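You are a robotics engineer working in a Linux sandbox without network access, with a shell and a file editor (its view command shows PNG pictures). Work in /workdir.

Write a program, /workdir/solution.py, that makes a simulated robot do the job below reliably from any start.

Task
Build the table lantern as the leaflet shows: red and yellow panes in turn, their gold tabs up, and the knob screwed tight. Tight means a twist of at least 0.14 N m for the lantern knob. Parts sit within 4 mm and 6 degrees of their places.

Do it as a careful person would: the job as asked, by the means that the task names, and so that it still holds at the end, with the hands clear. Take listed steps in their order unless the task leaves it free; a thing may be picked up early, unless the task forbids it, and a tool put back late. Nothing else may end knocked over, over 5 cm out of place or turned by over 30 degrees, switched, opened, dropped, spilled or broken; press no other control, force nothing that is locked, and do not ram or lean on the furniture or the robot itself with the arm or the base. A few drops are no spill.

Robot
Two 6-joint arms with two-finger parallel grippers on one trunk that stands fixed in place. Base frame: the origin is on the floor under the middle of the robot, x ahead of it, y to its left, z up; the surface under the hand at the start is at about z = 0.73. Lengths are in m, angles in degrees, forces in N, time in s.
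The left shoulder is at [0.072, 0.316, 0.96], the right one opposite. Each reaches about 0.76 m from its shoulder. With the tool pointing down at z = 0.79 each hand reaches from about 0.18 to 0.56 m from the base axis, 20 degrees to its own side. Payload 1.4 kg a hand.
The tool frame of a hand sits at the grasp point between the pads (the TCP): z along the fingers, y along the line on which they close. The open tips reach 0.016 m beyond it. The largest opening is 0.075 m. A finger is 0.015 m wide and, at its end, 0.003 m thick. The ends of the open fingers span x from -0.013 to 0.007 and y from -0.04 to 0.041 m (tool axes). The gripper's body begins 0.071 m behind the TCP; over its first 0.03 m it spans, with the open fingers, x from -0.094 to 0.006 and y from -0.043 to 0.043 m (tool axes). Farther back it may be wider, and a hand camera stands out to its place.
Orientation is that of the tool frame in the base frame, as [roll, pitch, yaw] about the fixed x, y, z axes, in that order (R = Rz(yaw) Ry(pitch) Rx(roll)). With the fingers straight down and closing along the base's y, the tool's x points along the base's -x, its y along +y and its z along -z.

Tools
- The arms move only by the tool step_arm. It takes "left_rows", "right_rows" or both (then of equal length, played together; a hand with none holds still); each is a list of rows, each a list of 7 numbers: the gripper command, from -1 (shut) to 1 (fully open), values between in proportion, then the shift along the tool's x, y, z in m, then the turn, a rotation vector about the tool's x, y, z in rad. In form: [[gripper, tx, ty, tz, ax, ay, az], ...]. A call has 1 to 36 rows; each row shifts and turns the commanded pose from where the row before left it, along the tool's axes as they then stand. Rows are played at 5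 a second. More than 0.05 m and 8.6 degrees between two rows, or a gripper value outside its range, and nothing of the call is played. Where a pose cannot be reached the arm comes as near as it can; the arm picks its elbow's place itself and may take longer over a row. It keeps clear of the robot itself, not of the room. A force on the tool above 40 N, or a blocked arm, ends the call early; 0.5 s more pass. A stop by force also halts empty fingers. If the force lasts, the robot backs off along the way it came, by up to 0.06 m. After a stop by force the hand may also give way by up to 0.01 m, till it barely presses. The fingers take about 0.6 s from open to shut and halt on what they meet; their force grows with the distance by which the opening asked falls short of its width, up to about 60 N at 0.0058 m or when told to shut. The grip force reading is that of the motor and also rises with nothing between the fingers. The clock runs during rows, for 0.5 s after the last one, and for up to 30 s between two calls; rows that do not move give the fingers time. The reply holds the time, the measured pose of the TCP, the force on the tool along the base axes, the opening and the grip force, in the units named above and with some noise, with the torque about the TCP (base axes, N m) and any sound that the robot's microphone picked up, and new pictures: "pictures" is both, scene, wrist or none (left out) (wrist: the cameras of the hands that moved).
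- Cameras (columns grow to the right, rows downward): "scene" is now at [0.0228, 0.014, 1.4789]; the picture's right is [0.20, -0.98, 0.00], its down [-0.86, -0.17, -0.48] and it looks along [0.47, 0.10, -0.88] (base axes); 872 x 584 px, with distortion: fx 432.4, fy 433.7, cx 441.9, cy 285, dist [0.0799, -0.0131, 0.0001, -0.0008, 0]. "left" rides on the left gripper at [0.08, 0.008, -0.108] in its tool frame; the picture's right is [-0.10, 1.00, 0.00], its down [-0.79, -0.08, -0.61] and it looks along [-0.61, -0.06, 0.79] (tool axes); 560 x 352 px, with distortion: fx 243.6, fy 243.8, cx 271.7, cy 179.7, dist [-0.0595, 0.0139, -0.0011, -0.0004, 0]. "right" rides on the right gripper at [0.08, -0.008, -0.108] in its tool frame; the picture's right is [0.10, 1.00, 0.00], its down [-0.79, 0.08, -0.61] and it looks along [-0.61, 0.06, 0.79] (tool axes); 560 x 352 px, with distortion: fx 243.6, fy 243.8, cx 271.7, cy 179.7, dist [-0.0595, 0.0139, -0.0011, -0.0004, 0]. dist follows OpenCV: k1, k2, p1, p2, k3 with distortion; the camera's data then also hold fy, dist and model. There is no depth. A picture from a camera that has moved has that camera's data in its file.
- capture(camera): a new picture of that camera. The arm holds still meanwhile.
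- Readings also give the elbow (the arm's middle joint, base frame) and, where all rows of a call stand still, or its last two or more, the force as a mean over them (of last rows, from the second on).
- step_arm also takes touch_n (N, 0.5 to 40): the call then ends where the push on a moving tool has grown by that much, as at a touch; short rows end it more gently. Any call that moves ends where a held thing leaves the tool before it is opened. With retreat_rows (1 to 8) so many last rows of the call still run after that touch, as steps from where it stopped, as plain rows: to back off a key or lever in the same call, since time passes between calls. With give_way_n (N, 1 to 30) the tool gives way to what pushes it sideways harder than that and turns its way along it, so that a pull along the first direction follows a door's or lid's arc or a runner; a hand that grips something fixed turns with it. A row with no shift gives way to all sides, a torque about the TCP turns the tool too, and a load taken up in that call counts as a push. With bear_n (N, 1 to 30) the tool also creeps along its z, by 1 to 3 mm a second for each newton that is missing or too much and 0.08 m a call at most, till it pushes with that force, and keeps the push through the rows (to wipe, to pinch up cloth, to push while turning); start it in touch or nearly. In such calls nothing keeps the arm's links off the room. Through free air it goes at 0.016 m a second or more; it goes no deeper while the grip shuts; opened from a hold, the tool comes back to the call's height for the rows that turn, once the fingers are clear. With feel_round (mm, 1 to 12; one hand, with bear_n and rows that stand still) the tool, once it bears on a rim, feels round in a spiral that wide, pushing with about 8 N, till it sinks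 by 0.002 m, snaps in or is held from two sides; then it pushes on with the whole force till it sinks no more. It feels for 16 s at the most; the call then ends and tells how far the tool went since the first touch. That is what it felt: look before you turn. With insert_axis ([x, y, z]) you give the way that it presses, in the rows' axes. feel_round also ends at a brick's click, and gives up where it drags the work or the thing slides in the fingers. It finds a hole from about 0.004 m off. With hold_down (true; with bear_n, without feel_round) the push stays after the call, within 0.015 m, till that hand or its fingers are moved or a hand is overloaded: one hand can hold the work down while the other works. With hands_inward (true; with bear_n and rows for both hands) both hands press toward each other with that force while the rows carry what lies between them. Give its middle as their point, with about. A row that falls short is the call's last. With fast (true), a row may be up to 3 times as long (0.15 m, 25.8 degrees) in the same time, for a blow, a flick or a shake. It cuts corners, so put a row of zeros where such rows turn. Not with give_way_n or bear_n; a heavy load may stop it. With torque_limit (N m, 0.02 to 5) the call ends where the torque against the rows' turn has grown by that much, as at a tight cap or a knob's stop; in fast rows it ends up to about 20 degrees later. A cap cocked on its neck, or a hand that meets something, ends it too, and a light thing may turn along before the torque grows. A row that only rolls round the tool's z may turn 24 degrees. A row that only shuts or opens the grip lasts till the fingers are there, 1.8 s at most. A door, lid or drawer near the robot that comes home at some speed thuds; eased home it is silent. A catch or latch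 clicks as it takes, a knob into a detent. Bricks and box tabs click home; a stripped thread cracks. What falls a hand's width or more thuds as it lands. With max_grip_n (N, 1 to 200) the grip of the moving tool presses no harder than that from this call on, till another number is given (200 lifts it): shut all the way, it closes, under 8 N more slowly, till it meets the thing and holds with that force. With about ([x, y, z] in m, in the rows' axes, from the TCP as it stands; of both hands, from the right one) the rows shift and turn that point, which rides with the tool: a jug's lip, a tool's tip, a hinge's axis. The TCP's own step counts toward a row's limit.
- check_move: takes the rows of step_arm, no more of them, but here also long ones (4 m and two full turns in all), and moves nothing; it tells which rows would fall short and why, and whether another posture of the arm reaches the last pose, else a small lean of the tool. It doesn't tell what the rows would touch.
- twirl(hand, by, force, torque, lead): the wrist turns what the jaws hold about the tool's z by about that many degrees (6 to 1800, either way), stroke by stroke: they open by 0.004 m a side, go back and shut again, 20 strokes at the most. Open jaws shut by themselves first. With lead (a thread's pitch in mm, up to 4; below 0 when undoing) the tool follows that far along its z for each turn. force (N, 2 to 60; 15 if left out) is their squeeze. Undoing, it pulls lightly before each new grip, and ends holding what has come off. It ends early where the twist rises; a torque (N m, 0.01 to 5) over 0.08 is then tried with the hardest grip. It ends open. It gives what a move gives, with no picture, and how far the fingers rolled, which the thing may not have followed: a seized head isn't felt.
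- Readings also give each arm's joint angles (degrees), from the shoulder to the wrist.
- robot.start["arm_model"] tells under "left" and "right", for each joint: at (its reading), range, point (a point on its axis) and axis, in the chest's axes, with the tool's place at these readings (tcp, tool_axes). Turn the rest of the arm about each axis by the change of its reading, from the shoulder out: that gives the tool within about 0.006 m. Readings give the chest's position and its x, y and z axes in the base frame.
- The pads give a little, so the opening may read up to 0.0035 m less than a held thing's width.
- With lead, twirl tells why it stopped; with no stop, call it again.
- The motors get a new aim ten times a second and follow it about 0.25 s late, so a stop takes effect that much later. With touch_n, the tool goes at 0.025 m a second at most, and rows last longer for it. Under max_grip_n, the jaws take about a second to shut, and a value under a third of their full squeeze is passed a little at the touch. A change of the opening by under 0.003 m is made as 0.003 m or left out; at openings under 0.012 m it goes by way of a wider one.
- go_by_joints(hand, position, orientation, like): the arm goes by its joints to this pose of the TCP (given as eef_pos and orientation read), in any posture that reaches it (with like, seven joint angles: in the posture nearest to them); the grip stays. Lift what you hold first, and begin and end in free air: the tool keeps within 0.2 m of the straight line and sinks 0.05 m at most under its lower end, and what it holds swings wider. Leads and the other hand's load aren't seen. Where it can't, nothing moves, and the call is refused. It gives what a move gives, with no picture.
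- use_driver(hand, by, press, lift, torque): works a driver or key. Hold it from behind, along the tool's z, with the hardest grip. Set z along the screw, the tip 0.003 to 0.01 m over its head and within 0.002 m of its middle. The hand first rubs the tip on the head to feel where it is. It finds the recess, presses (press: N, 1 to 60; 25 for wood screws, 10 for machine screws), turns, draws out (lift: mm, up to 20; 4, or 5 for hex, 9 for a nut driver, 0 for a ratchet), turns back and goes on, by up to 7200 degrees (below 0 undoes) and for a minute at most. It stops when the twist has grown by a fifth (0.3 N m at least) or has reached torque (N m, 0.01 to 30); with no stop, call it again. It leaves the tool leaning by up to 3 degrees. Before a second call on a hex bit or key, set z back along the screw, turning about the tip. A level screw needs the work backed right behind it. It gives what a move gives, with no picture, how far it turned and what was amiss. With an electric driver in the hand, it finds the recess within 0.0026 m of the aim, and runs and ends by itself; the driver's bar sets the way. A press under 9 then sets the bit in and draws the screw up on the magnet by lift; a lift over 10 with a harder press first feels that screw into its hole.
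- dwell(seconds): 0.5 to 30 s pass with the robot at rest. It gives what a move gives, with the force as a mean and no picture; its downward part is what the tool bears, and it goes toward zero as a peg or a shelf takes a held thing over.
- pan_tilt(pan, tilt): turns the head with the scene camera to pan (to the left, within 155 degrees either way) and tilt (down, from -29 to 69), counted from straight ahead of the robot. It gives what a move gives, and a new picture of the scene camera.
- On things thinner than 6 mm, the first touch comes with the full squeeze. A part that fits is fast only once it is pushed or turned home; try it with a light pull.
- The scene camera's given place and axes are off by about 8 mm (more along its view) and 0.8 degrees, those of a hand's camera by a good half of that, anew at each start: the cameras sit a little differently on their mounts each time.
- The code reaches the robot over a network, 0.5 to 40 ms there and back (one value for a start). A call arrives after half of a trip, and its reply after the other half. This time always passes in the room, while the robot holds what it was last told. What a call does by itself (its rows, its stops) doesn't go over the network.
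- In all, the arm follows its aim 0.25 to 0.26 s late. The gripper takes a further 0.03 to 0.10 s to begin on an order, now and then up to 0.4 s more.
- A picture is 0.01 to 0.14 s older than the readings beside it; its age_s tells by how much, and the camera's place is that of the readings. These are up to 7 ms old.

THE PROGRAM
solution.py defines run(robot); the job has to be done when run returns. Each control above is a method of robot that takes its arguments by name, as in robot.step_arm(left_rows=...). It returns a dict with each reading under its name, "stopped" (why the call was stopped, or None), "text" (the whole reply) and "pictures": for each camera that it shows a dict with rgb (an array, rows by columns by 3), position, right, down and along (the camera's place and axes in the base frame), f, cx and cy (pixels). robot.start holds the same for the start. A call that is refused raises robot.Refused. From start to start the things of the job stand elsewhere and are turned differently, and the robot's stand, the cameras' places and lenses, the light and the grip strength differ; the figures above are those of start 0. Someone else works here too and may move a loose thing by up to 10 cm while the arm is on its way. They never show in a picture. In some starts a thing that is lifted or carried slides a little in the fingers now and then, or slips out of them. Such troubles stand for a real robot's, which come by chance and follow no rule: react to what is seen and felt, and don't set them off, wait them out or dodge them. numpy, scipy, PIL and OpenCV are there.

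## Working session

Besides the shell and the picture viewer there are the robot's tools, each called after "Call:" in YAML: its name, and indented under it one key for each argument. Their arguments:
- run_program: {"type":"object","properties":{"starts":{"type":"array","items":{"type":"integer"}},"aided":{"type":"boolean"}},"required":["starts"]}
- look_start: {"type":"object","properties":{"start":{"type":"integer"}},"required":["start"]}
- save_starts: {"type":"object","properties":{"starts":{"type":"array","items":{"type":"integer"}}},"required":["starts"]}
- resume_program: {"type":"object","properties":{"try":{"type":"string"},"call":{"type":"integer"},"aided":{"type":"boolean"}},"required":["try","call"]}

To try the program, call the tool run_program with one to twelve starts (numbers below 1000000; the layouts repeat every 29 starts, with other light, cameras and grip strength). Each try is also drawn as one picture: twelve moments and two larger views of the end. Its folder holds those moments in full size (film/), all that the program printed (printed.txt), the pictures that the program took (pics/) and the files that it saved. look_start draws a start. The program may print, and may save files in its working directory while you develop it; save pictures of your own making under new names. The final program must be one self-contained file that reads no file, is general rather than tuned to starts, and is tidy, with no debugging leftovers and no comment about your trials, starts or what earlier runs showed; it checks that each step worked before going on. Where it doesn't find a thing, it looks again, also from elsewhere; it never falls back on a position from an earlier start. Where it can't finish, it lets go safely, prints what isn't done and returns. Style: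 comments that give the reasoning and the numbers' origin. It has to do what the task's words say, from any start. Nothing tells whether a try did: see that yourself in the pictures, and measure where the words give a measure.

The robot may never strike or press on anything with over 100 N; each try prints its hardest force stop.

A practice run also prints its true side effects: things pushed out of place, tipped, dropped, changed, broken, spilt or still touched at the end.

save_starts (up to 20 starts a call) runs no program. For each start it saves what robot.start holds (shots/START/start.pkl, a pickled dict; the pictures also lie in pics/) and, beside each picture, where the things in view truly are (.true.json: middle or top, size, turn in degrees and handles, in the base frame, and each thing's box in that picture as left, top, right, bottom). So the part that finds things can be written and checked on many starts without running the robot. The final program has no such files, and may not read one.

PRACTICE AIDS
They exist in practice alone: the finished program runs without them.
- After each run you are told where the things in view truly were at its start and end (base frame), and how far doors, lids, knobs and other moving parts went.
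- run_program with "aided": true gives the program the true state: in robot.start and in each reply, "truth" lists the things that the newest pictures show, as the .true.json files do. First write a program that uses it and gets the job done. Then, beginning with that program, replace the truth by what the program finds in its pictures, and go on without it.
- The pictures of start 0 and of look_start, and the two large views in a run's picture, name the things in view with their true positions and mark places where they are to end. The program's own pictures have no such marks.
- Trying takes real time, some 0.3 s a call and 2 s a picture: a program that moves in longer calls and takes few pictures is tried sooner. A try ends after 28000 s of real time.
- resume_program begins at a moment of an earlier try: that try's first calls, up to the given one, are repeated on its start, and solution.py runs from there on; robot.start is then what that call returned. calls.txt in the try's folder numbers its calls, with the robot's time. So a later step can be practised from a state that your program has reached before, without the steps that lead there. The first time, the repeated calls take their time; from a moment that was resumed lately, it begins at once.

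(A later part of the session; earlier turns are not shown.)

```bash
cd /workdir; cat src/d_view* src/e_a_kin* src/e_parts_how*
```

```text
# ---------------------------------------------------------------- pictures

class View:
    """One picture, with its lens and the edge maps that shapes are matched against."""

    BINS = 8                # edge directions told apart in the coarse search

    def __init__(self, picture):
        self.rgb = picture['rgb'].astype(np.float32) / 255
        self.height, self.width = self.rgb.shape[:2]
        self.focal = np.array([picture['f'], picture.get('fy', picture['f'])])
        self.centre = np.array([picture['cx'], picture['cy']])
        self.dist = np.asarray(picture.get('dist', np.zeros(5)), float)
        axes = np.c_[picture['right'], picture['down'], picture['along']]
        self.read = pose(picture['position'], Rotation.from_matrix(axes).as_matrix())
        # Edges are located in the picture as it is, but their strength counts against the
        # brightness around them, so that dark wood in shadow weighs like a lit table.
        self.smooth = cv2.GaussianBlur(self.rgb, (0, 0), 0.6)
        self.level = np.sqrt(cv2.GaussianBlur(self.rgb.max(axis=2), (0, 0), 2.0) + 0.05)
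        self.maps = {}

    def project(self, points):
        """Pixels of points given in the camera's frame."""
        x, y = np.moveaxis(points[..., :2] / np.maximum(points[..., 2:], 0.01), -1, 0)
        k1, k2, p1, p2, k3 = self.dist
        r2 = np.minimum(x * x + y * y, 3.0)     # the lens formula holds only inside the picture
        radial = 1 + r2 * (k1 + r2 * (k2 + r2 * k3))
        u = x * radial + 2 * p1 * x * y + p2 * (r2 + 2 * x * x)
        v = y * radial + 2 * p2 * x * y + p1 * (r2 + 2 * y * y)
        return np.stack([u, v], axis=-1) * self.focal + self.centre

    def rays(self, pixels):
        """Lines of sight (z = 1) of pixels."""
        matrix = np.array([[self.focal[0], 0, self.centre[0]], [0, self.focal[1], self.centre[1]], [0, 0, 1]])
        flat = cv2.undistortPoints(np.asarray(pixels, float).reshape(-1, 1, 2), matrix, self.dist)[:, 0]
        return np.c_[flat, np.ones(len(flat))]

    def inside(self, pixels, margin=3):
        return ((pixels > margin) & (pixels < [self.width - 1 - margin, self.height - 1 - margin])).all(axis=-1)

    @staticmethod
    def sample(image, pixels):
        """Image values at a table (rows x columns x 2) of pixels."""
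        return cv2.remap(image, pixels.astype(np.float32), None, cv2.INTER_LINEAR, borderMode=cv2.BORDER_REPLICATE)

    def warm(self, table):
        """Where the picture is redder or yellower than the grey table (these pixels), as every part is."""
        red, _, blue = cv2.split(cv2.GaussianBlur(self.rgb, (0, 0), 1.2))
        warmth = (red - blue) / (red + blue + 0.05)
        local = cv2.morphologyEx(warmth, cv2.MORPH_TOPHAT, np.ones((171, 171), np.uint8))
        return (local > 0.05) & (warmth > np.median(warmth[table]) + 0.03)

    def depths(self, hiders):
        """How far off the known shapes are in the pixels that they take up, with a rim of two; 9 m elsewhere."""
        depth = np.full((self.height, self.width), 9, np.float32)
        solids = [apply(T, corners) for shape, T, _ in hiders for corners in shape.solids]
        for seen in sorted(solids, key=lambda seen: -seen[:, 2].mean()):
            if seen[:, 2].min() > 0.02:
                cv2.fillConvexPoly(depth, cv2.convexHull(np.rint(self.project(seen)).astype(np.int32)), seen[:, 2].mean())
        depth[[0, -1]] = depth[:, [0, -1]] = 0
        return cv2.erode(depth, np.ones((5, 5), np.uint8))

    def index(self, pixels):
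        """Row and column of the nearest pixels inside the picture."""
        return (np.clip(pixels[..., 1] + 0.5, 0, self.height - 1).astype(int),
                np.clip(pixels[..., 0] + 0.5, 0, self.width - 1).astype(int))

    def edge_map(self, reach):
        """For each direction, how well an edge runs within about `reach` pixels of each pixel."""
        if reach not in self.maps:
            gx, gy = (cv2.Sobel(self.smooth, cv2.CV_32F, *order, scale=1 / 8) for order in ((1, 0), (0, 1)))
            xx, xy, yy = ((a * b).sum(axis=2) / self.level ** 2 for a, b in ((gx, gx), (gx, gy), (gy, gy)))
            layers = []
            for angle in np.arange(self.BINS) * np.pi / self.BINS:
                c, s = np.cos(angle), np.sin(angle)
                across = np.maximum(c * c * xx + 2 * c * s * xy + s * s * yy, 0)
                layer = (across / (xx + yy + 1e-6)) ** 3 * across / (across + 0.08 ** 2)
                if reach > 1:
                    disc = cv2.getStructuringElement(cv2.MORPH_ELLIPSE, (reach | 1, reach | 1))
                    layer = cv2.dilate(layer.astype(np.float32), disc)
                layer = cv2.GaussianBlur(layer.astype(np.float32), (0, 0), 0.6 * reach)
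                # Clutter has edges everywhere; taking off part of the local mean keeps it from attracting.
                layer -= 0.5 * cv2.GaussianBlur(layer, (0, 0), 2 * reach + 3)
                layer[[0, -1]] = layer[:, [0, -1]] = 0
                layers.append(layer)
            self.maps[reach] = np.array(layers)
        return self.maps[reach]

    def edge_score(self, pixels, normals, reach):
        """Edge-map values at the pixels, for edges with these normals."""
        layer = np.rint(np.arctan2(normals[..., 1], normals[..., 0]) * self.BINS / np.pi).astype(int) % self.BINS
        return self.edge_map(reach)[(layer, *self.index(pixels))]

    def nearest_edges(self, pixels, normals, reach):
        """Along each normal: the distance to the likeliest edge, its weight (0: none) and its way to the light."""
        step = 0.5
        steps = np.arange(-reach - 1.5, reach + 1.51, step)
        along = normals[:, ::-1] * [1, -1]
        line = pixels[:, None] + steps[None, :, None] * normals[:, None]
        profile = sum(self.sample(self.smooth, line + t * along[:, None]) for t in (-1, 0, 1)) / 3
        change = profile[:, 2:] - profile[:, :-2]
        slope = np.linalg.norm(change, axis=2) / self.sample(self.level, pixels[:, None])
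        before, middle, after = slope[:, :-2], slope[:, 1:-1], slope[:, 2:]
        steps = steps[2:-2]
        merit = middle * ((middle >= before) & (middle > after)) * np.exp(-0.5 * (steps / (0.6 * reach)) ** 2)
        best = (np.arange(len(pixels)), merit.argmax(axis=1))
        bend = np.minimum(before[best] - 2 * middle[best] + after[best], -1e-9)
        distance = steps[best[1]] + step * np.clip(0.5 * (before[best] - after[best]) / bend, -0.5, 0.5)
        # Grain alone gives slopes up to about 0.02.
        weight = np.clip((middle[best] - 0.02) / 0.08, 0, 1) * (merit[best] > 0)
        return distance, weight, unit(change[:, 1:-1][best] + 1e-9).sum(axis=1) / np.sqrt(3)


def visible_edges(view, shape, T, hiders):
    """The edge points of a shape at T (camera frame) that show: points, tangents in its own frame.

    hiders lists (shape, pose in the camera frame, margin) of all else that may be in the way.
    """
    eye = inv(T)[:3, 3]
    points, tangents = shape.edges(eye)
    seen = apply(T, points)
    keep = (seen[:, 2] > 0.03) & view.inside(view.project(seen))
    points, tangents = points[keep], tangents[keep]
    for other, place, margin in [(shape, T, -0.3 * MM)] + hiders:
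        back = inv(place)
        keep = ~other.hides(apply(back @ T, points), back[:3, 3], margin)
        points, tangents = points[keep], tangents[keep]
    return points, tangents


def edge_pixels(view, T, points, tangents):
    """Pixels, picture normals and foreshortening (pixels per edge point) of edge points."""
    pixels = view.project(apply(T, points))
    along = view.project(apply(T, points + 0.1 * Shape.SPACING * tangents)) - pixels
    length = np.linalg.norm(along, axis=1) + 1e-9
    return pixels, along[:, ::-1] * [1, -1] / length[:, None], 10 * length


class Search:
    """What a picture leaves unexplained: the warm pixels that no known thing takes up."""

    def __init__(self, view, camera, table, places, hiders):
        self.view, self.camera, self.places = view, camera, places
        self.depths = view.depths(hiders)
        # Beyond the table's edges lies a wooden floor, as warm as any part, so pixels there tell nothing.
        pixels = np.dstack(np.meshgrid(np.arange(1.5, view.width, 4), np.arange(1.5, view.height, 4)))
        rays = view.rays(pixels) @ camera[:3, :3].T
        spots = camera[:3, 3] + rays * (TABLE - camera[2, 3]) / np.minimum(rays[:, 2:], -1e-3)
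        beyond = (np.abs(apply(inv(table), spots)[:, :2]) > TABLE_SIZE / 2 - 10 * MM).any(axis=1)
        self.covered = (self.depths < 9) | (cv2.resize(beyond.reshape(pixels.shape[:2]) * 1.0, (view.width, view.height)) > 0.5)
        self.fresh = ~self.covered & (view.warm(~self.covered) if (~self.covered).sum() > 1000 else False)

    def fills(self, points):
        """The share of points (camera frame, ... x n x 3) that are not on bare table; 0 unless some explain fresh pixels."""
        where = self.view.index(self.view.project(points))
        return (self.fresh | self.covered)[where].mean(axis=-1) * (self.fresh[where].mean(axis=-1) > 0.15)

    def poses(self, shape, rests):
        """Tries a shape in each rest pose at each place; returns the best few distinct poses in the room."""
        random, back, view = np.random.default_rng(0), inv(self.camera), self.view
        shifts = (self.places @ back[:3, :3].T).astype(np.float32)
        skin, outlines, found = random.choice(shape.skin, 32), {}, []
        reach = 3 if self.camera[2, 3] > TABLE + 0.5 else 5       # about half the places' spacing, in pixels
        for rest in rests:
            T, kept = back @ rest, np.arange(len(shifts))
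            for count in (6, 32):
                filled = self.fills(apply(T, skin[:count]).astype(np.float32) + shifts[kept, None])
                kept, filled = kept[filled > 0.65], filled[filled > 0.65]
            # Which edges show changes little within some 15 degrees of view.
            eyes = (self.camera[:3, 3] - self.places[kept] - rest[:3, 3]) @ rest[:3, :3]
            sides = np.rint(4 * unit(eyes))
            for key in np.unique(sides, axis=0):
                same = (sides == key).all(axis=1)
                if tuple(key) not in outlines:
                    points, tangents = shape.edges(eyes[same][0])
                    shown = random.permutation(len(points))[:600]
                    shown = shown[~shape.hides(points[shown], eyes[same][0], -0.3 * MM)][:150]
                    outlines[tuple(key)] = points[shown], points[shown] + MM * tangents[shown]
                seen, ahead = (apply(T, points).astype(np.float32) + shifts[kept[same], None] for points in outlines[tuple(key)])
                pixels = view.project(seen)
                shows = seen[..., 2] < self.depths[view.index(pixels)]
                scores = view.edge_score(pixels, (view.project(ahead) - pixels)[..., ::-1] * [1, -1], reach) * shows
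                scores = scores.mean(axis=1) / np.sqrt(shows.mean(axis=1) + 0.01) + 0.1 * filled[same]
                found += [(score, place, rest) for score, place in zip(scores, self.places[kept[same]])]
        best, apart = [], max(12 * MM, 0.1 * np.ptp(skin, axis=0).max())
        for _, place, rest in sorted(found, key=lambda entry: -entry[0])[:600]:
            T = pose(place) @ rest
            if len(best) < 8 and all(np.abs(apply(T, skin) - apply(other, skin)).max() > apart for other in best):
                best.append(T)
        return best


# ---------------------------------------------------------------- kinematics

class Linkage:
    """One arm in closed form. Joints: swing, shoulder, elbow, wrist pitch, wrist yaw, roll.

    The three middle joints bend in one upright plane and are counted from straight up;
    the lengths and ranges are those of robot.start['arm_model'].
    """

    SHOULDER, UPPER, FORE, CRANK, WRIST = 0.02, 0.264, 0.245, 0.06, 0.074
    TCP = np.array([0.044, 0, 0.166])       # from the wrist's centre, in the tool's axes
    LOW = np.array([-140, -88, 14, -88, -88, -118]) * DEG       # the elbow is stretched at 14
    HIGH = np.array([140, 118, 175, 88, 88, 118]) * DEG

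    def __init__(self, start, side):
        points = np.array(start['arm_model'][side]['point']) + start['chest position']
        self.base = np.array([*points[0, :2], points[1, 2]])

    def frames(self, q):
        """Tool pose, and a point on and the axis of each joint, for joint angles (... x 6)."""
        swing, shoulder, elbow, pitch, yaw, roll = np.moveaxis(q, -1, 0)
        out = np.stack([np.cos(swing), np.sin(swing), 0 * swing], axis=-1)
        across = np.cross(Z, out)

        def leaning(angle):
            return np.sin(angle)[..., None] * out + np.cos(angle)[..., None] * Z

        bend = shoulder + elbow + pitch
        points = [self.base + 0 * out, self.base + self.SHOULDER * out]
        points.append(points[-1] + self.UPPER * leaning(shoulder))
        points.append(points[-1] + self.FORE * leaning(shoulder + elbow) + self.CRANK * leaning(shoulder + elbow - np.pi / 2))
        points += 2 * [points[-1] + self.WRIST * leaning(bend)]
        hinge = leaning(bend + np.pi / 2)
        z = np.cos(yaw)[..., None] * leaning(bend) - np.sin(yaw)[..., None] * across
        x = np.cos(roll)[..., None] * hinge + np.sin(roll)[..., None] * np.cross(z, hinge)
        T = np.zeros(q.shape[:-1] + (4, 4))
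        T[..., :3, :3] = np.stack([x, np.cross(z, x), z], axis=-1)
        T[..., :3, 3] = points[-1] + T[..., :3, :3] @ self.TCP
        T[..., 3, 3] = 1
        return T, np.stack(points, axis=-2), np.stack([Z + 0 * out, across, across, across, hinge, z], axis=-2)

    def tool(self, q):
        return self.frames(q)[0]

    def joints(self, T):
        """Joint angles for tool poses (... x 4 x 4); out of reach, the elbow comes out below its range."""
        centre = T[..., :3, 3] - T[..., :3, :3] @ self.TCP - self.base
        swing = np.arctan2(centre[..., 1], centre[..., 0])
        c, s = np.cos(swing)[..., None], np.sin(swing)[..., None]
        out, across = c * T[..., 0, :3] + s * T[..., 1, :3], c * T[..., 1, :3] - s * T[..., 0, :3]
        bend = np.arctan2(out[..., 2], T[..., 2, 2]) % (2 * np.pi)
        reach = np.hypot(centre[..., 0], centre[..., 1]) - self.SHOULDER - self.WRIST * np.sin(bend)
        rise = centre[..., 2] - self.WRIST * np.cos(bend)
        fore = np.hypot(self.FORE, self.CRANK)
        cosine = (reach ** 2 + rise ** 2 - self.UPPER ** 2 - fore ** 2) / (2 * self.UPPER * fore)
        knee = np.arccos(np.clip(cosine, -1, 1)) - np.maximum(cosine - 1, 0)
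        shoulder = np.arctan2(reach, rise) - np.arctan2(fore * np.sin(knee), self.UPPER + fore * np.cos(knee))
        elbow = knee + np.arctan2(self.CRANK, self.FORE)
        return np.stack([swing, shoulder, elbow, bend - shoulder - elbow,
                         -np.arcsin(np.clip(across[..., 2], -1, 1)), np.arctan2(across[..., 0], across[..., 1])], axis=-1)

    def room(self, q):
        """The least angle left to the end of any joint's range; the elbow's stretch counts a third."""
        low = (q - self.LOW) * [1, 1, 1 / 3, 1, 1, 1]
        return np.minimum(low, self.HIGH - q).min(axis=-1)


def grasp(place, facing, pitch):
    """Tool pose at a place: the fingers point down, then swing up by pitch toward the heading `facing`."""
    return pose(place, rot(facing * Z) @ rot((np.pi - pitch) * Y))


# ---------------------------------------------------------------- how each part is held and fitted

PAD = pose(mm(0, 0, 8))     # the middle of the pads' ends, where they touch first
AROUND = range(0, 360, 15)

# holds: tool poses in the part's frame; width and opening of the jaws in m; squeeze in N;
# tilt: the tool's lean from upright, in degrees, that serves best; contact: what the pads lie on.
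BALL, ROD, FACES = 1, 2, 3      # the number of the part's freedoms that the pads then set
Grip = namedtuple('Grip', 'holds width opening squeeze tilt contact', defaults=[ROD])

# entry: the part's height over its seat at the first touch; points: the places on it that must meet their
# counterparts, to within `tolerance`; play: how loosely it sits, in mm and degrees; rest: the height at which
# it is let go; home: the height from which it still drops in, if the hand gets no lower.
Joint = namedtuple('Joint', 'entry points tolerance play rest home', defaults=(0, 2.5 * MM))

# period: the turn in degrees after which it looks the same (0: any); rests: how it can lie on the table;
# share: how much of its outline a picture must show; weight in N; rise: the height from which the fingers
# come down on it, clear of its top, and the lift that frees it;
# grips and side_grips: for when it is upright and when it lies on its side.
Kind = namedtuple('Kind', 'shape period rests share weight rise grips side_grips joint',
                  defaults=(0.5, 0, 0, (), (), None))


def grasps(place, facings, pitches, at=EYE):
    """Tool poses, in a part's frame, that have the pads at a place; angles in degrees."""
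    return np.array([at @ grasp(place, f * DEG, p * DEG) @ inv(PAD) for p in pitches for f in facings])


def side_grasps(place, facing=180):
    """Holds on a lying part from above, with the hand either way round, leaning toward the part's top."""
    pitches = np.arange(45, 91, 5)
    return np.vstack([grasps(place, [facing], pitches), grasps(place, [facing + 180], -pitches)])


def rolled(holds, angles):
    """Holds turned either way about a round part's axis."""
    return np.vstack([pose(turn=side * angle * DEG * Z) @ holds for angle in angles for side in (-1, 1)])


def lying(height, middle, up=X):
    """A part on its side, with the axis `up` upward and its middle over the origin."""
    turn = np.array([Z, np.cross(up, Z), up])
    return pose(height * MM * Z, turn) @ pose(-middle * MM * Z)


TIP, ENDS = np.zeros((1, 3)), mm((-30, 0, 0), (30, 0, 0))
RACKED = Joint(23 * MM, ENDS, 0.7 * MM, ([1, .5, .3], [1.3, .3, .5]))       # a pane in a bay of the rack
KINDS = {
    'foot': Kind(foot_shape(), 60, [EYE], 0.5, 8.0, 40 * MM,
                 [Grip(grasps(mm(0, 0, 37), AROUND, (5, 15, 25, 35)), 49.4 * MM, 62 * MM, 60, 10)]),
    'roof': Kind(roof_shape(), 60, [EYE], 0.4, 2.5, 50 * MM,
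                 [Grip(grasps(mm(0, 0, 79), AROUND, range(5, 61, 5)), 30 * MM, 50 * MM, 60, 25)], (),
                 Joint(14 * MM, np.c_[polygon(70 * MM), np.zeros(6)], 1.2 * MM, ([1, 1, .5], [.3, .3, 1.5]))),
    # The crown is held across the two rails of one side.
    'crown': Kind(crown_shape(), 60, [EYE], 0.5, 0.8, 50 * MM,
                  [Grip(np.vstack([grasps(mm(0, 0, 10.5), (0, 180), range(0, 41, 10), at) for at in SLOTS]),
                        22 * MM, 45 * MM, 60, 20, FACES)], (),
                  Joint(13 * MM, np.array(SOCKETS)[:, :3, 3], 1.2 * MM, ([1, 1, .5], [.3, .3, .5]))),
    'rack': Kind(rack_shape(), 180, [EYE], 0.45),
    'stand': Kind(stand_shape(), 180, [EYE], 0.45),
    'leaflet': Kind(leaflet_shape(), 90, [EYE], 0.4),
    'post': Kind(post_shape(), 0, [lying(7.5, 70.5)], 0.4, 0.3, 70 * MM,
                 [Grip(grasps(mm(0, 0, 92), AROUND, range(15, 46, 5)), 16 * MM, 32 * MM, 60, 25),
                  Grip(grasps(mm(0, 0, 138), AROUND, range(-5, 46, 10)), 9.5 * MM, 24 * MM, 60, -10)],
                 [Grip(side_grasps(mm(3.5, 0, 80)), 16 * MM, 36 * MM, 60, 20)],
                 Joint(13.5 * MM, TIP, 0.7 * MM, ([.4, .4, .5], [.5, .5, 0]))),
    # A pane is held at its tab, by the faces or by the edges, and let go before the fingers meet the crown.
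    'pane': Kind(pane_shape(), 360, [lying(2.5, 76.5, Y)], 0.5, 0.3, 40 * MM,
                 [Grip(grasps(mm(0, 0, 147), (0, 180), range(-10, 51, 5)), 5 * MM, 22 * MM, 40, 20, FACES),
                  Grip(grasps(mm(0, 0, 147), (90, 270), range(20, 61, 5)), 60 * MM, 72 * MM, 20, 25)],
                 [Grip(side_grasps(mm(0, 7.5, 140), 270), 60 * MM, 75 * MM, 30, 20)],
                 Joint(141 * MM, ENDS, 0.7 * MM, ([.7, .5, .5], [.3, .3, .5]), 6 * MM, 10.5 * MM)),
    'candle': Kind(candle_shape(), 0, [EYE, lying(19, 35)], 0.4, 0.6, 65 * MM,
                   [Grip(grasps(mm(0, 0, 55), AROUND, range(5, 51, 5)), 38 * MM, 55 * MM, 20, 25)],
                   [Grip(side_grasps(mm(0, 0, 50)), 38 * MM, 58 * MM, 30, 20)],
                   Joint(12 * MM, TIP, 0.6 * MM, ([.7, .7, .5], [.3, .3, 0]))),
    # The knob slides 7 mm onto the stud before the thread takes. Where it lies hard by something tall, the hand
    # leans away from that, or takes it by its slim finial.
    'knob': Kind(knob_shape(), 0, [lying(14, 18), EYE], 0.5, 0.3, 40 * MM,
                 [Grip(grasps(mm(0, 0, 11.5), AROUND, range(20, 46, 5)), 28 * MM, 50 * MM, 30, 35)],
                 [Grip(side_grasps(mm(0, 0, 11)), 28 * MM, 50 * MM, 30, 20),
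                  Grip(rolled(side_grasps(mm(3.5, 0, 11)), (13, 25)), 28 * MM, 38 * MM, 30, 0),
                  Grip(rolled(side_grasps(mm(3, 0, 27.5)), (25, 30, 35)), 17 * MM, 26 * MM, 30, -30, BALL)],
                 Joint(7 * MM, TIP, 0.4 * MM, ([.5, .5, 1], [1, 1, 0]))),
}


def flat(T):
    """The upright pose on the table below T, with the same heading."""
    return pose([*T[:2, 3], TABLE], yaw_of(T) * Z)
```

```bash
cd /workdir; cat src/f_belief* src/g_arm*
```

```text
# ---------------------------------------------------------------- what is known, and how well

FIXED = np.zeros((6, 6))


class Belief:
    """One Kalman filter over the errors of all things, cameras and arms.

    The readings are off by up to 6 degrees and the fits are about a millimetre wide, so every
    picture serves both to place the things in it and to calibrate the arm that took it.
    """

    SIZE = 220

    def __init__(self):
        self.cover = np.zeros((self.SIZE, self.SIZE))
        self.members = []

    def enrol(self, member, cover):
        start = self.members[-1].block.stop if self.members else 0
        member.block = slice(start, start + len(cover))
        self.members.append(member)
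        self.loosen(member.block, cover)

    def save(self):
        return self.cover.copy(), [dict(vars(member)) for member in self.members]

    def restore(self, saved):
        self.cover = saved[0].copy()
        for member, values in zip(self.members, saved[1]):
            vars(member).update(values)

    def loosen(self, block, cover):
        self.cover[block, block] += cover

    def recast(self, block, jacobian):
        """Makes a block's errors a linear function of all present errors."""
        self.cover[block] = jacobian @ self.cover
        self.cover[:, block] = self.cover @ jacobian.T

    def learn(self, jacobian, surprise, noise):
        shared = self.cover @ jacobian.T
        gain = np.linalg.solve(jacobian @ shared + noise, shared.T).T
        self.cover -= gain @ shared.T
        self.cover = (self.cover + self.cover.T) / 2
        for member in self.members:
            member.correct(gain[member.block] @ surprise)


class Thing:
    """A part, a holder or a camera, posed in its parent: the room (None), another thing or an arm."""

    def __init__(self, belief, name, shape=None, parent=None, T=EYE, cover=FIXED):
        self.belief, self.name, self.shape, self.parent, self.T = belief, name, shape, parent, T
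        self.slip = FIXED       # how it may be found shifted without warning
        self.lost = False
        belief.enrol(self, cover)

    def put(self, parent, T, cover, slip=FIXED):
        """Gives it a new pose that owes nothing to the old one."""
        self.parent, self.T, self.slip, self.lost = parent, T, slip, False
        self.belief.recast(self.block, np.zeros((6, Belief.SIZE)))
        self.belief.loosen(self.block, cover)

    def pass_to(self, parent, cover, slip):
        """Gives it a new parent where it stands; cover is what the change may do to its pose."""
        T = self.world()
        self.belief.recast(self.block, adjoint(inv(T)) @ (self.jacobian() - parent.jacobian()))
        self.belief.loosen(self.block, cover)
        self.parent, self.T, self.slip = parent, inv(parent.world()) @ T, slip

    def world(self):
        return self.parent.world() @ self.T if self.parent else self.T

    def jacobian(self):
        """Its motion in the room's axes for each error in the filter."""
        J = self.parent.jacobian() if self.parent else np.zeros((6, Belief.SIZE))
        J[:, self.block] = adjoint(self.world())
        return J

    def correct(self, step):
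        self.T = nudge(self.T, step)


def edge_slopes(view, T, points, normals):
    """How far each edge point moves across its edge, in pixels, for each small step of the pose."""
    seen = apply(T, points)
    pixels = view.project(seen)
    slope = np.stack([((view.project(seen + 1e-5 * axis) - pixels) * normals).sum(axis=1) for axis in T[:3, :3].T], axis=1) / 1e-5
    return np.c_[slope, np.cross(points, slope)]


class Fit:
    """The pose of a shape in a picture, found near a forecast T whose covariance is `cover`."""

    def __init__(self, view, shape, T, cover, hiders):
        self.view, self.forecast = view, T
        self.cover = cover + doubt(0.05, 0.02)
        self.step, self.information = np.zeros(6), np.zeros((6, 6))
        self.share = self.length = 0.0
        points, tangents = visible_edges(view, shape, T, hiders)
        if len(points) < 15:
            return
        _, normals, lengths = edge_pixels(view, T, points, tangents)
        slopes = edge_slopes(view, T, points, normals)
        blur = np.percentile(np.sqrt(((slopes @ self.cover) * slopes).sum(axis=1)), 90)
        if blur > 1.2:
            self.search(points, normals, lengths, blur)
            points, tangents = visible_edges(view, shape, self.pose(), hiders)
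        if len(points) >= 15:
            self.refine(points, tangents)

    def pose(self):
        return nudge(self.forecast, self.step)

    def search(self, points, normals, lengths, blur):
        """Breeds random poses toward the best overlap with ever sharper edge maps."""
        random = np.random.default_rng(0)
        chosen = np.argsort(random.random(len(points)) / np.minimum(lengths, 2.5))[:240]
        points, normals = points[chosen], normals[chosen]
        root = np.linalg.cholesky(self.cover)
        draws = random.normal(size=(int(min(400 * blur, 5000)), 6))
        draws[0] = 0
        for reach, kept in [(9, 100), (9, 60), (5, 40), (5, 30), (3, 30), (3, 20), (1, 20), (1, 10)]:
            if reach > 1.5 * blur + 1.5:
                continue
            steps = draws @ root.T
            turned = points @ Rotation.from_rotvec(steps[:, 3:]).as_matrix().transpose(0, 2, 1)
            pixels = self.view.project(apply(self.forecast, turned + steps[:, None, :3]).astype(np.float32))
            score = self.view.edge_score(pixels, normals[None], reach).mean(axis=1) - 0.003 * (draws ** 2).sum(axis=1)
            best = draws[np.argsort(-score)[:kept]]
            a, b, c = best[random.integers(kept, size=(3, 500))]
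            draws = np.vstack([best, a + 0.6 * (b - c)])
        self.step = root @ draws[0]

    def refine(self, points, tangents):
        """Draws each edge point to the nearest edge in the picture, by robust least squares.

        Blur and gloss shift all edges toward the dark by up to half a pixel. That shift is fitted
        too, for on a slender part it would pass for several millimetres of distance.
        """
        prior, bias = np.linalg.inv(self.cover), 0.0
        for reach in (3, 2.5, 2, 2, 1.5, 1.5):
            T = self.pose()
            pixels, normals, lengths = edge_pixels(self.view, T, points, tangents)
            distance, strength, lighter = self.view.nearest_edges(pixels, normals, reach)
            slopes = edge_slopes(self.view, T, points, normals)
            lengths = np.minimum(lengths, 2.5)
            # Neighbouring points err alike, so each 2.5 pixels of edge count with an error of 1 pixel.
            miss = distance - bias * lighter
            weight = strength * lengths / 2.5 / (1 + (4 * miss / reach) ** 2)
            to_bias = weight * lighter / (weight @ lighter ** 2 + 1 / 0.4 ** 2)
            weighted = slopes.T * weight - np.outer(slopes.T @ (weight * lighter), to_bias)
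            self.information = weighted @ slopes
            change = np.linalg.solve(self.information + prior, weighted @ distance - prior @ self.step)
            self.step, bias = self.step + change, to_bias @ (distance - slopes @ change)
        self.seen = points[strength > 0.2]
        self.length = lengths.sum()
        self.share = lengths[(np.abs(miss) < 0.7) & (strength > 0.2)].sum() / self.length

    def reading(self):
        """What the picture alone says: the step from the forecast, and its covariance."""
        faint = 1e-4 * np.linalg.inv(self.cover)
        noise = np.linalg.inv(self.information + faint)
        step = self.step + noise @ np.linalg.solve(self.cover, self.step)
        # Shading and small errors of the shapes leave an outline off by 0.3 mm and 0.3 pixels, however
        # long it is. That tells most on the distance and the tilt, which are judged by its size.
        middle = self.seen.mean(axis=0)
        sight = middle - inv(self.pose())[:3, 3]
        size = np.linalg.norm(np.cross(self.seen - middle, unit(sight)), axis=1).mean()
        error = np.hypot(0.3 * MM, 0.3 * np.linalg.norm(sight) / self.view.focal[0])
        depth = np.r_[sight * error / size, 0, 0, 0]
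        return step, noise + np.outer(depth, depth) + doubt(0.3, 0.6 * error / size / DEG, pose(middle))


# ---------------------------------------------------------------- the arms

def euler_pose(place, angles):
    return pose(place, Rotation.from_euler('xyz', angles, degrees=True).as_matrix())


def read_pose(reply, side):
    return euler_pose(reply[side + '_eef_pos'], reply[side + '_orientation'])


class Arm:
    """An arm as it truly stands, given its readings and the errors learnt so far."""

    # Errors of the six joints, in degrees: prior mean and spread, from fits of pictures to readings.
    # The rows multiply: 1, the gravity torque (N m), its sign, the last direction of travel, and 1
    # again for a rest that holds only while the posture changes little.
    ERRORS = np.array([[0, 0, 0, 1.5, 0, 0], [0, .047, .02, .35, .6, 0], [0, 0, 0, .1, .1, 0],
                       [-.15, -.045, 0, -.03, -.06, -.07], [0, 0, 0, 0, 0, 0]]) * DEG
    SPREADS = np.array([[.7, .7, .7, 2.2, 2.2, 2.2], [0, .03, .04, .2, .4, 0], [0, 0, 0, .1, .1, .05],
                        [.05, .04, .03, .04, .05, .06], [.08, .08, .08, .12, .15, .15]]) * DEG
    MASSES = [0, 1.3, 0.9, 0.45, 0.4, 0.7]      # kg, carried beyond each joint
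    STIFFNESS = np.array([80, 80, 110, 14, 10, 10])      # N m / rad, from pressing on the table
    LINKS = [link_shape(264, 38, 38), link_shape(252, 35, 70), link_shape(74, 35, 70)]
    WRIST = wrist_shape()

    def __init__(self, belief, start, side):
        self.belief, self.side = belief, side
        self.linkage = Linkage(start, side)
        self.base = Thing(belief, 'base', T=pose(self.linkage.base + mm(5, 0, 0), -0.6 * DEG * Y), cover=doubt([6, 4, 4], [.4, .6, .3]))
        self.errors = self.ERRORS.copy()
        belief.enrol(self, np.diag(self.SPREADS.ravel() ** 2))
        self.command = read_pose(start, side)
        self.q = self.linkage.joints(self.command)
        self.gap, self.grip, self.twist = start[side + '_finger_gap'], 1.0, 0.0
        self.travel = np.zeros(6)
        self.holding, self.span, self.weight = None, 0.0, 0.0      # of a held thing: its Grip, the gap on it, its weight
        # How far the command has to lead a joint that moves backward or forward; refined in use.
        self.lead = np.array([[-.25, -.6, -.58, -.46, -.38, -.4], [.25, .47, .5, .38, .38, .4]]) * DEG
        # Folded over its own base, an arm hides nothing from the head and keeps off the furniture beside it.
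        self.berth = np.array([45 * np.sign(self.linkage.base[1]), -25, 105, 75, 0, 0]) * DEG
        self.mount = inv(self.command) @ View(start['pictures'][side]).read
        self.camera = Thing(belief, side, parent=self, T=self.mount, cover=doubt([3, 2.5, 4.5], 0.35))

    def factors(self, q, travel):
        T, points, axes = self.linkage.frames(q)
        ends = np.concatenate([points[..., 1:, :], T[..., None, :3, 3]], axis=-2)
        moments = (points + ends) / 2 * np.c_[self.MASSES]
        beyond = np.cumsum(moments[..., ::-1, :], axis=-2)[..., ::-1, :] - points * np.c_[np.cumsum(self.MASSES[::-1])[::-1]]
        torque = (np.cross(beyond, -9.81 * Z) * axes).sum(axis=-1)
        return np.stack(np.broadcast_arrays(1.0, torque, np.tanh(torque / 0.05), travel, 1.0), axis=-2)

    def bent(self, q, travel=None):
        """True joint angles for read ones."""
        return q + (self.factors(q, self.travel if travel is None else travel) * self.errors).sum(axis=-2)

    def sag(self, q):
        """The joints' give under each newton that hangs from the tool, with the sign that makes up for it."""
        T, points, axes = self.linkage.frames(q)
        return np.cross(axes, T[:3, 3] - points)[:, 2] / self.STIFFNESS

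    def friction(self, q):
        """Each joint's friction against its usual one: the shoulder's grows with the torque on it, some 5.5 N m."""
        torque = abs(self.factors(q, self.travel)[1, 1]) + self.weight * abs(self.sag(q)[1]) * self.STIFFNESS[1]
        return np.array([1, (2.1 + torque) / 7.6, 1, 1, 1, 1])

    def stoop(self, place):
        """The change of the joints, by the shoulder alone, that lowers a place by 1 m; and the way that the place takes."""
        _, points, axes = self.linkage.frames(self.q)
        way = np.cross(axes[1], place - points[1])
        return -np.eye(6)[1] / way[2], unit(way)

    def shift(self):
        return self.base.T @ pose(-self.linkage.base)

    def world(self, q=None):
        return self.shift() @ self.linkage.tool(self.bent(self.q if q is None else q))

    def joints_for(self, T, travel=None):
        """The readings at which the tool is truly at T (... x 4 x 4)."""
        q = true = self.linkage.joints(inv(self.shift()) @ T)
        for _ in range(2):
            q = q + true - self.bent(q, travel)
        return q

    def jacobian(self):
        _, points, axes = self.linkage.frames(self.bent(self.q))
        twists = adjoint(self.shift()) @ np.c_[np.cross(points, axes), axes].T
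        J = self.base.jacobian()
        J[:, self.block] = np.hstack([twists * factor for factor in self.factors(self.q, self.travel)])
        return J

    def correct(self, step):
        self.errors = self.errors + step.reshape(self.errors.shape)

    def moved(self, path):
        """Takes note of joint readings passed on the way, the last being the present one."""
        change = np.linalg.norm(path[-1] - self.q)
        for q in path:
            self.travel = np.clip(self.travel + (q - self.q) / (0.25 * DEG), -1, 1)
            self.q = q
        kept, rest = np.exp(-change / (40 * DEG)), slice(self.block.stop - 6, self.block.stop)
        self.errors[-1] *= kept
        self.belief.cover[rest] *= kept
        self.belief.cover[:, rest] *= kept
        self.belief.loosen(rest, np.diag(self.SPREADS[-1] ** 2) * (1 - kept ** 2))

    def bodies(self, q=None, gap=None, as_read=False):
        """(shape, pose) of the jaws, the wrist and the three links: in the room, or where the readings put them."""
        q = self.q if q is None else q
        T, points, axes = self.linkage.frames(q if as_read else self.bent(q))
        places = [T, T]
        for a, b in zip(points[1:4], points[2:5]):
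            places.append(pose(a, np.c_[np.cross(axes[1], unit(b - a)), axes[1], unit(b - a)]))
        shapes = [jaw_shape(round((self.gap if gap is None else gap) / MM)), self.WRIST] + self.LINKS
        return list(zip(shapes, places if as_read else self.shift() @ places))
```

```bash
cd /workdir; cat src/h_eyes*
```

```text
# ---------------------------------------------------------------- looking

class Trouble(Exception):
    """A step did not go as planned; the caller looks again and retries or gives up."""

    def __init__(self, message, suspect=None):
        super().__init__(message)
        self.suspect = suspect      # a thing that, seen from near, was not where it was thought to be


class Part(Thing):
    """A thing on the table. It counts as lost until a picture has shown it."""

    def __init__(self, belief, name):
        self.kind = KINDS[name]
        super().__init__(belief, name, self.kind.shape)
        self.lost, self.fitted = True, 0        # fitted: the number of its seat on the lantern, from 1
        self.play = FIXED       # how loosely it lies or sits
        self.haunts = []        # (parent, pose) of seats and places where it may turn up when it is lost
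        self.mirages = []       # places where the head took it to be, and a hand did not find it
        self.tries = []         # (arm, hold) with which it was to be taken
        self.tints = []

    def astray(self):
        """Whether it is lost, or sits on something that is."""
        return self.lost or isinstance(self.parent, Part) and self.parent.astray()

    def root(self):
        """What carries it on the table, or itself."""
        return self.parent.root() if isinstance(self.parent, Part) else self

    def middle(self):
        return apply(self.world(), self.shape.corners.mean(axis=0))

    def rests(self):
        """Its ways to lie on the table, turned in steps of some 6 mm at its ends, nearest to how it lay."""
        poses = []
        for rest in self.kind.rests:
            upright = tilt_of(rest) < 1 * DEG
            period = self.kind.period * DEG if upright else 2 * np.pi
            radius = np.linalg.norm(apply(rest, self.shape.corners)[:, :2], axis=1).max()
            count = int(period * np.clip(radius, 0.025, 0.14) / (8 * MM)) + 1
            poses += [pose(turn=(upright * yaw_of(self.world()) + period * ((k + 0.5) / count - 0.5)) * Z) @ rest
                      for k in range(count)]
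        return poses

    def adrift(self, T, shift, turn):
        """Covariance of its pose T when it may be shifted (mm) and turned (degrees) flat on the table."""
        spins_unseen = self.kind.period == 0 and tilt_of(T) < 45 * DEG
        return doubt([shift, shift, 0.15], [0.05, 0.05, 0 if spins_unseen else turn], inv(T) @ flat(T))

    def lay(self, T, shift, turn):
        """Notes that it lies on the table at T, give or take so many mm and degrees."""
        self.play = self.adrift(T, 1, 1)
        self.put(None, T, self.adrift(T, shift, turn), self.adrift(T, 4, 10 if self.name == 'knob' else 3))

    def lose(self):
        """Notes that its place is unknown; the last one is kept, to begin the search there."""
        if not self.lost and not isinstance(self.parent, Arm):
            self.haunts = self.haunts + [(self.parent, self.T)]
        self.put(None, self.world(), FIXED)
        self.lost = True

    def joint(self, parent):
        return RACKED if parent.name == 'rack' else self.kind.joint

    def seat(self, parent, T):
        """Notes that it sits in a seat of the parent. A part that hangs on a rim shows as a slip."""
        self.play = doubt(*self.joint(parent).play)
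        self.put(parent, T, self.play, doubt([2, 2, 5], [2.5, 2.5, 2 * (self.kind.period > 0)]))


class Eyes:
    """What stands where, as the three cameras tell it."""

    TRUNK, GROUND = trunk_shape(), ground_shape()
    HEAD_DOUBT = doubt([5, 5, 12], 0.7)
    ENOUGH = 50             # pixels of outline; less could be matched by chance

    def __init__(self, robot):
        self.robot = robot
        self.belief = Belief()
        self.arms = self.left, self.right = [Arm(self.belief, robot.start, side) for side in ('left', 'right')]
        self.head = Thing(self.belief, 'scene', T=View(robot.start['pictures']['scene']).read, cover=self.HEAD_DOUBT)
        self.table = pose([0.55, 0, TABLE])     # the middle of its top
        # The large things come first: once found, they explain the pixels in which small ones might be fancied.
        names = ['foot', 'roof', 'crown', 'rack', 'stand', 'leaflet'] + 6 * ['pane'] + 6 * ['post'] + ['candle', 'knob']
        self.things = [Part(self.belief, name) for name in names]
        self.foot, self.roof, self.crown, self.rack, self.stand, self.leaflet = self.things[:6]
        self.panes, self.posts = self.things[6:12], self.things[12:18]
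        self.candle, self.knob = self.things[18:]
        for parts, holder, seats in [(self.panes, self.rack, BAYS), (self.posts, self.stand, COLLARS)]:
            for part, seat in zip(parts, seats):
                part.seat(holder, seat)
                part.slip, part.haunts = FIXED, [(holder, each) for each in seats]

    def other(self, arm):
        return self.arms[arm is self.left]

    def trunk(self):
        """The trunk's pose: it is off its nominal place by as much as the arms' bases are."""
        return pose(np.mean([arm.base.T[:3, 3] - arm.linkage.base for arm in self.arms], axis=0))

    def held(self, arm):
        return next((thing for thing in self.things if thing.parent is arm), None)

    def known(self):
        """The things whose places are known."""
        return [thing for thing in self.things if not thing.astray()]

    def family(self, thing):
        """A thing and all that sits on it."""
        return [thing] + [each for child in self.things if child.parent is thing for each in self.family(child)]

    @staticmethod
    def skins(things):
        """Points all over these things, in the room."""
        return np.vstack([np.zeros((1, 3))] + [apply(thing.world(), thing.shape.skin) for thing in things])

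    def hiders(self, camera, skip):
        """All that may stand between a camera and the things in `skip`, in the camera's frame."""
        back = inv(camera.world())
        hiders = [(thing.shape, back @ thing.world(), 0) for thing in self.known() if thing not in skip]
        for arm in self.arms:
            own = camera.parent is arm
            hiders += [(shape, back @ T, 0.7 * MM if own else 4 * MM) for shape, T in arm.bodies()[:1 if own else None]]
        return hiders + [(self.TRUNK, back, 3 * MM)]

    def forecast(self, camera, thing):
        """A thing's pose in a camera's frame, and how that pose depends on the filter's errors."""
        T = thing.world()
        return inv(camera.world()) @ T, adjoint(inv(T)) @ (thing.jacobian() - camera.jacobian())

    @staticmethod
    def joined(things):
        """The things as one shape, in the frame of the first."""
        return Group([(thing.shape, inv(things[0].world()) @ thing.world()) for thing in things])

    def match(self, view, camera, things, share, noise=FIXED, guess=FIXED):
        """Fits things as one in a picture, and learns from it if that share of their outline shows.

        noise is added to the fit's own. guess is added to the doubt of a pose that was itself read off the picture.
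        """
        T, jacobian = self.forecast(camera, things[0])
        fit = Fit(view, self.joined(things), T, jacobian @ self.belief.cover @ jacobian.T, self.hiders(camera, things))
        if fit.length >= self.ENOUGH and fit.share >= share:
            step, own_noise = fit.reading()
            self.belief.loosen(things[0].block, guess)
            self.belief.learn(jacobian, step, own_noise + noise)
        return fit

    def locate(self, views, thing):
        """Matches a thing in (camera, picture) pairs. True: found; False: not there; None: the pictures do not tell."""
        def attempt():
            fits = [self.match(view, camera, [thing], thing.kind.share) for camera, view in views]
            fits = [fit for fit in fits if fit.length >= self.ENOUGH]
            matched = sum(fit.share * fit.length for fit in fits)
            return matched / sum(fit.length for fit in fits) if fits else np.nan, matched

        before = self.belief.save()
        share, matched = attempt()
        if share < 0.8 and thing.slip.any():
            # It may have slipped. A looser fit always gains a little, so it must gain clearly, and not by hiding.
            after = self.belief.save()
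            self.belief.restore(before)
            self.belief.loosen(thing.block, thing.slip)
            looser, more = attempt()
            if looser > max(share + 0.07, thing.kind.share + 0.03) and more > 1.05 * matched:
                share = looser
            else:
                self.belief.restore(after)
        if share >= thing.kind.share:
            for camera, view in views if thing in self.panes else []:
                self.see_colour(view, camera, thing)
            return True
        return False if share < thing.kind.share - 0.12 else None

    def see_colour(self, view, camera, pane):
        """Notes green over red in a pane's ground colour, where neither its frame nor a neighbour blurs into it."""
        T = inv(camera.world()) @ pane.world()
        if 4.3 * MM * abs(unit(T[:3, 3]) @ T[:3, 1]) * view.focal[0] / np.linalg.norm(T[:3, 3]) > 0.6:
            hiders = [(shape, place, margin + 2 * MM) for shape, place, margin in self.hiders(camera, [pane])]
            points, _ = visible_edges(view, self.GROUND, T, hiders)
            red, green, _ = view.smooth[view.index(view.project(apply(T, points)))].T
            pane.tints = pane.tints + list(green / (red + 0.01))

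    def picture(self, camera):
        view = View(self.robot.capture(camera=camera.name)['pictures'][camera.name])
        arm = camera.parent
        if arm:
            arm.moved([arm.linkage.joints(view.read @ inv(arm.mount))])
            self.orient(view, camera)
        return view

    def orient(self, view, camera):
        """A hand camera that may be far off is first set right by all things at once, which cannot be mistaken."""
        things = [thing for thing in self.known() if thing.parent not in self.arms]
        if things and (camera.jacobian() @ self.belief.cover @ camera.jacobian().T)[3:, 3:].trace() > (1.2 * DEG) ** 2:
            self.match(view, camera, things, 0.3, doubt(2.5, 0.5))

    def look(self, cameras, things):
        """Takes pictures and locates the things in them, in this order."""
        views = [(camera, self.picture(camera)) for camera in cameras]
        return {thing: self.locate(views, thing) if thing in self.known() else None for thing in things}

    def see_fingers(self, arm, view):
        """The fingers' outline in the hand's picture tells where the camera sits on its mount."""
        jacobian = np.zeros((6, Belief.SIZE))
        jacobian[:, arm.camera.block] = -adjoint(arm.camera.T)
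        fit = Fit(view, jaw_shape(round(arm.gap / MM)), inv(arm.camera.T), jacobian @ self.belief.cover @ jacobian.T, [])
        if fit.share > 0.45:
            self.belief.learn(jacobian, *fit.reading())

    # ------------------------------------------------------------ finding things anew

    def find_table(self):
        """Turns the head to the table and returns its picture. The window's rails look like the far edge, so several distances are tried."""
        view = View(self.robot.pan_tilt(pan=0, tilt=58)['pictures']['scene'])
        self.head.put(None, view.read, self.HEAD_DOUBT)
        fits = [Fit(view, table_shape(), inv(view.read) @ pose([x, 0, TABLE]), doubt([20, 80, 12], [0.7, 0.7, 2]), self.hiders(self.head, []))
                for x in np.arange(0.42, 0.7, 0.05)]
        best = max(fits, key=lambda fit: fit.share)
        if best.share < 0.4:
            raise Trouble('the table does not show')
        self.table = flat(view.read @ best.pose())
        return view

    def grid(self, step, margin):
        """Places on the table, at least `margin` from its edges."""
        x, y = (np.arange(margin - size / 2, size / 2 - margin, step) for size in TABLE_SIZE)
        return apply(self.table, np.stack(np.broadcast_arrays(x[:, None], y, 0), axis=-1).reshape(-1, 3))

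    def vacant(self, thing, parent, T):
        """Whether a seat is to be had: its place is known, and no like part sits in it."""
        others = [each for each in self.things if each.parent is parent and each.kind is thing.kind and each is not thing]
        return not parent.astray() and all(np.linalg.norm((each.T - T)[:3, 3]) > 10 * MM for each in others)

    def find(self, view, camera, thing):
        """Seeks a thing, with all that sits on it, in its haunts and all over the table."""
        family, before, options = self.family(thing), self.belief.save(), []
        shape, radius = self.joined(family), np.linalg.norm(np.ptp(thing.shape.corners[:, :2], axis=0)) / 2
        search = Search(view, camera.world(), self.table, self.grid(7 * MM, 0), self.hiders(camera, family))
        others = self.skins([each for each in self.known() if each not in family])
        poses = search.poses(shape, thing.rests())
        if not thing.lost:
            # It may be as it was or, if it lies on its side, end for end.
            poses += [thing.T] + [pose(thing.middle(), np.pi * Z) @ pose(-thing.middle()) @ thing.T] * int(tilt_of(thing.T) > 45 * DEG)
        haunts = [(parent, T) for parent, T in thing.haunts if not parent or self.vacant(thing, parent, T)]
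        for parent, T in haunts + [(None, T) for T in poses]:
            if parent:
                thing.seat(parent, T)
                self.belief.loosen(thing.block, thing.slip)
            else:
                thing.lay(T, 5, 10 if thing is self.knob else 4)
            fit = self.match(view, camera, family, thing.kind.share, guess=FIXED if parent else thing.adrift(T, 60, 30))
            filled = 1 if parent else search.fills(apply(fit.pose(), shape.skin))
            apart = parent or thing.shape.distance(apply(inv(thing.world()), others)).min() > -5 * MM
            if camera is self.head and any(np.linalg.norm(thing.middle() - place) < radius for place in thing.mirages):
                apart = False
            # The shorter an outline, the more of it may be matched by chance.
            if fit.length >= self.ENOUGH and fit.share >= thing.kind.share + 1.3 / np.sqrt(fit.length) and filled > 0.65 and apart:
                options.append((fit.share * filled ** 2 * fit.length ** 0.3, self.belief.save()))
            self.belief.restore(before)
        if options:
            self.belief.restore(max(options, key=lambda option: option[0])[1])
            thing.mirages = thing.mirages if camera is self.head else []
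        return bool(options)

    def survey(self, view, camera):
        """Seeks the lost things in a picture and checks the loose ones; returns those that miss from their places on the table."""
        missing = []
        for thing in self.things:
            if thing.lost:
                self.find(view, camera, thing)
            elif not (thing.fitted or thing.parent in self.arms or thing.astray()):
                if self.locate([(camera, view)], thing) is False and not thing.parent:
                    missing.append(thing)
        return missing
```

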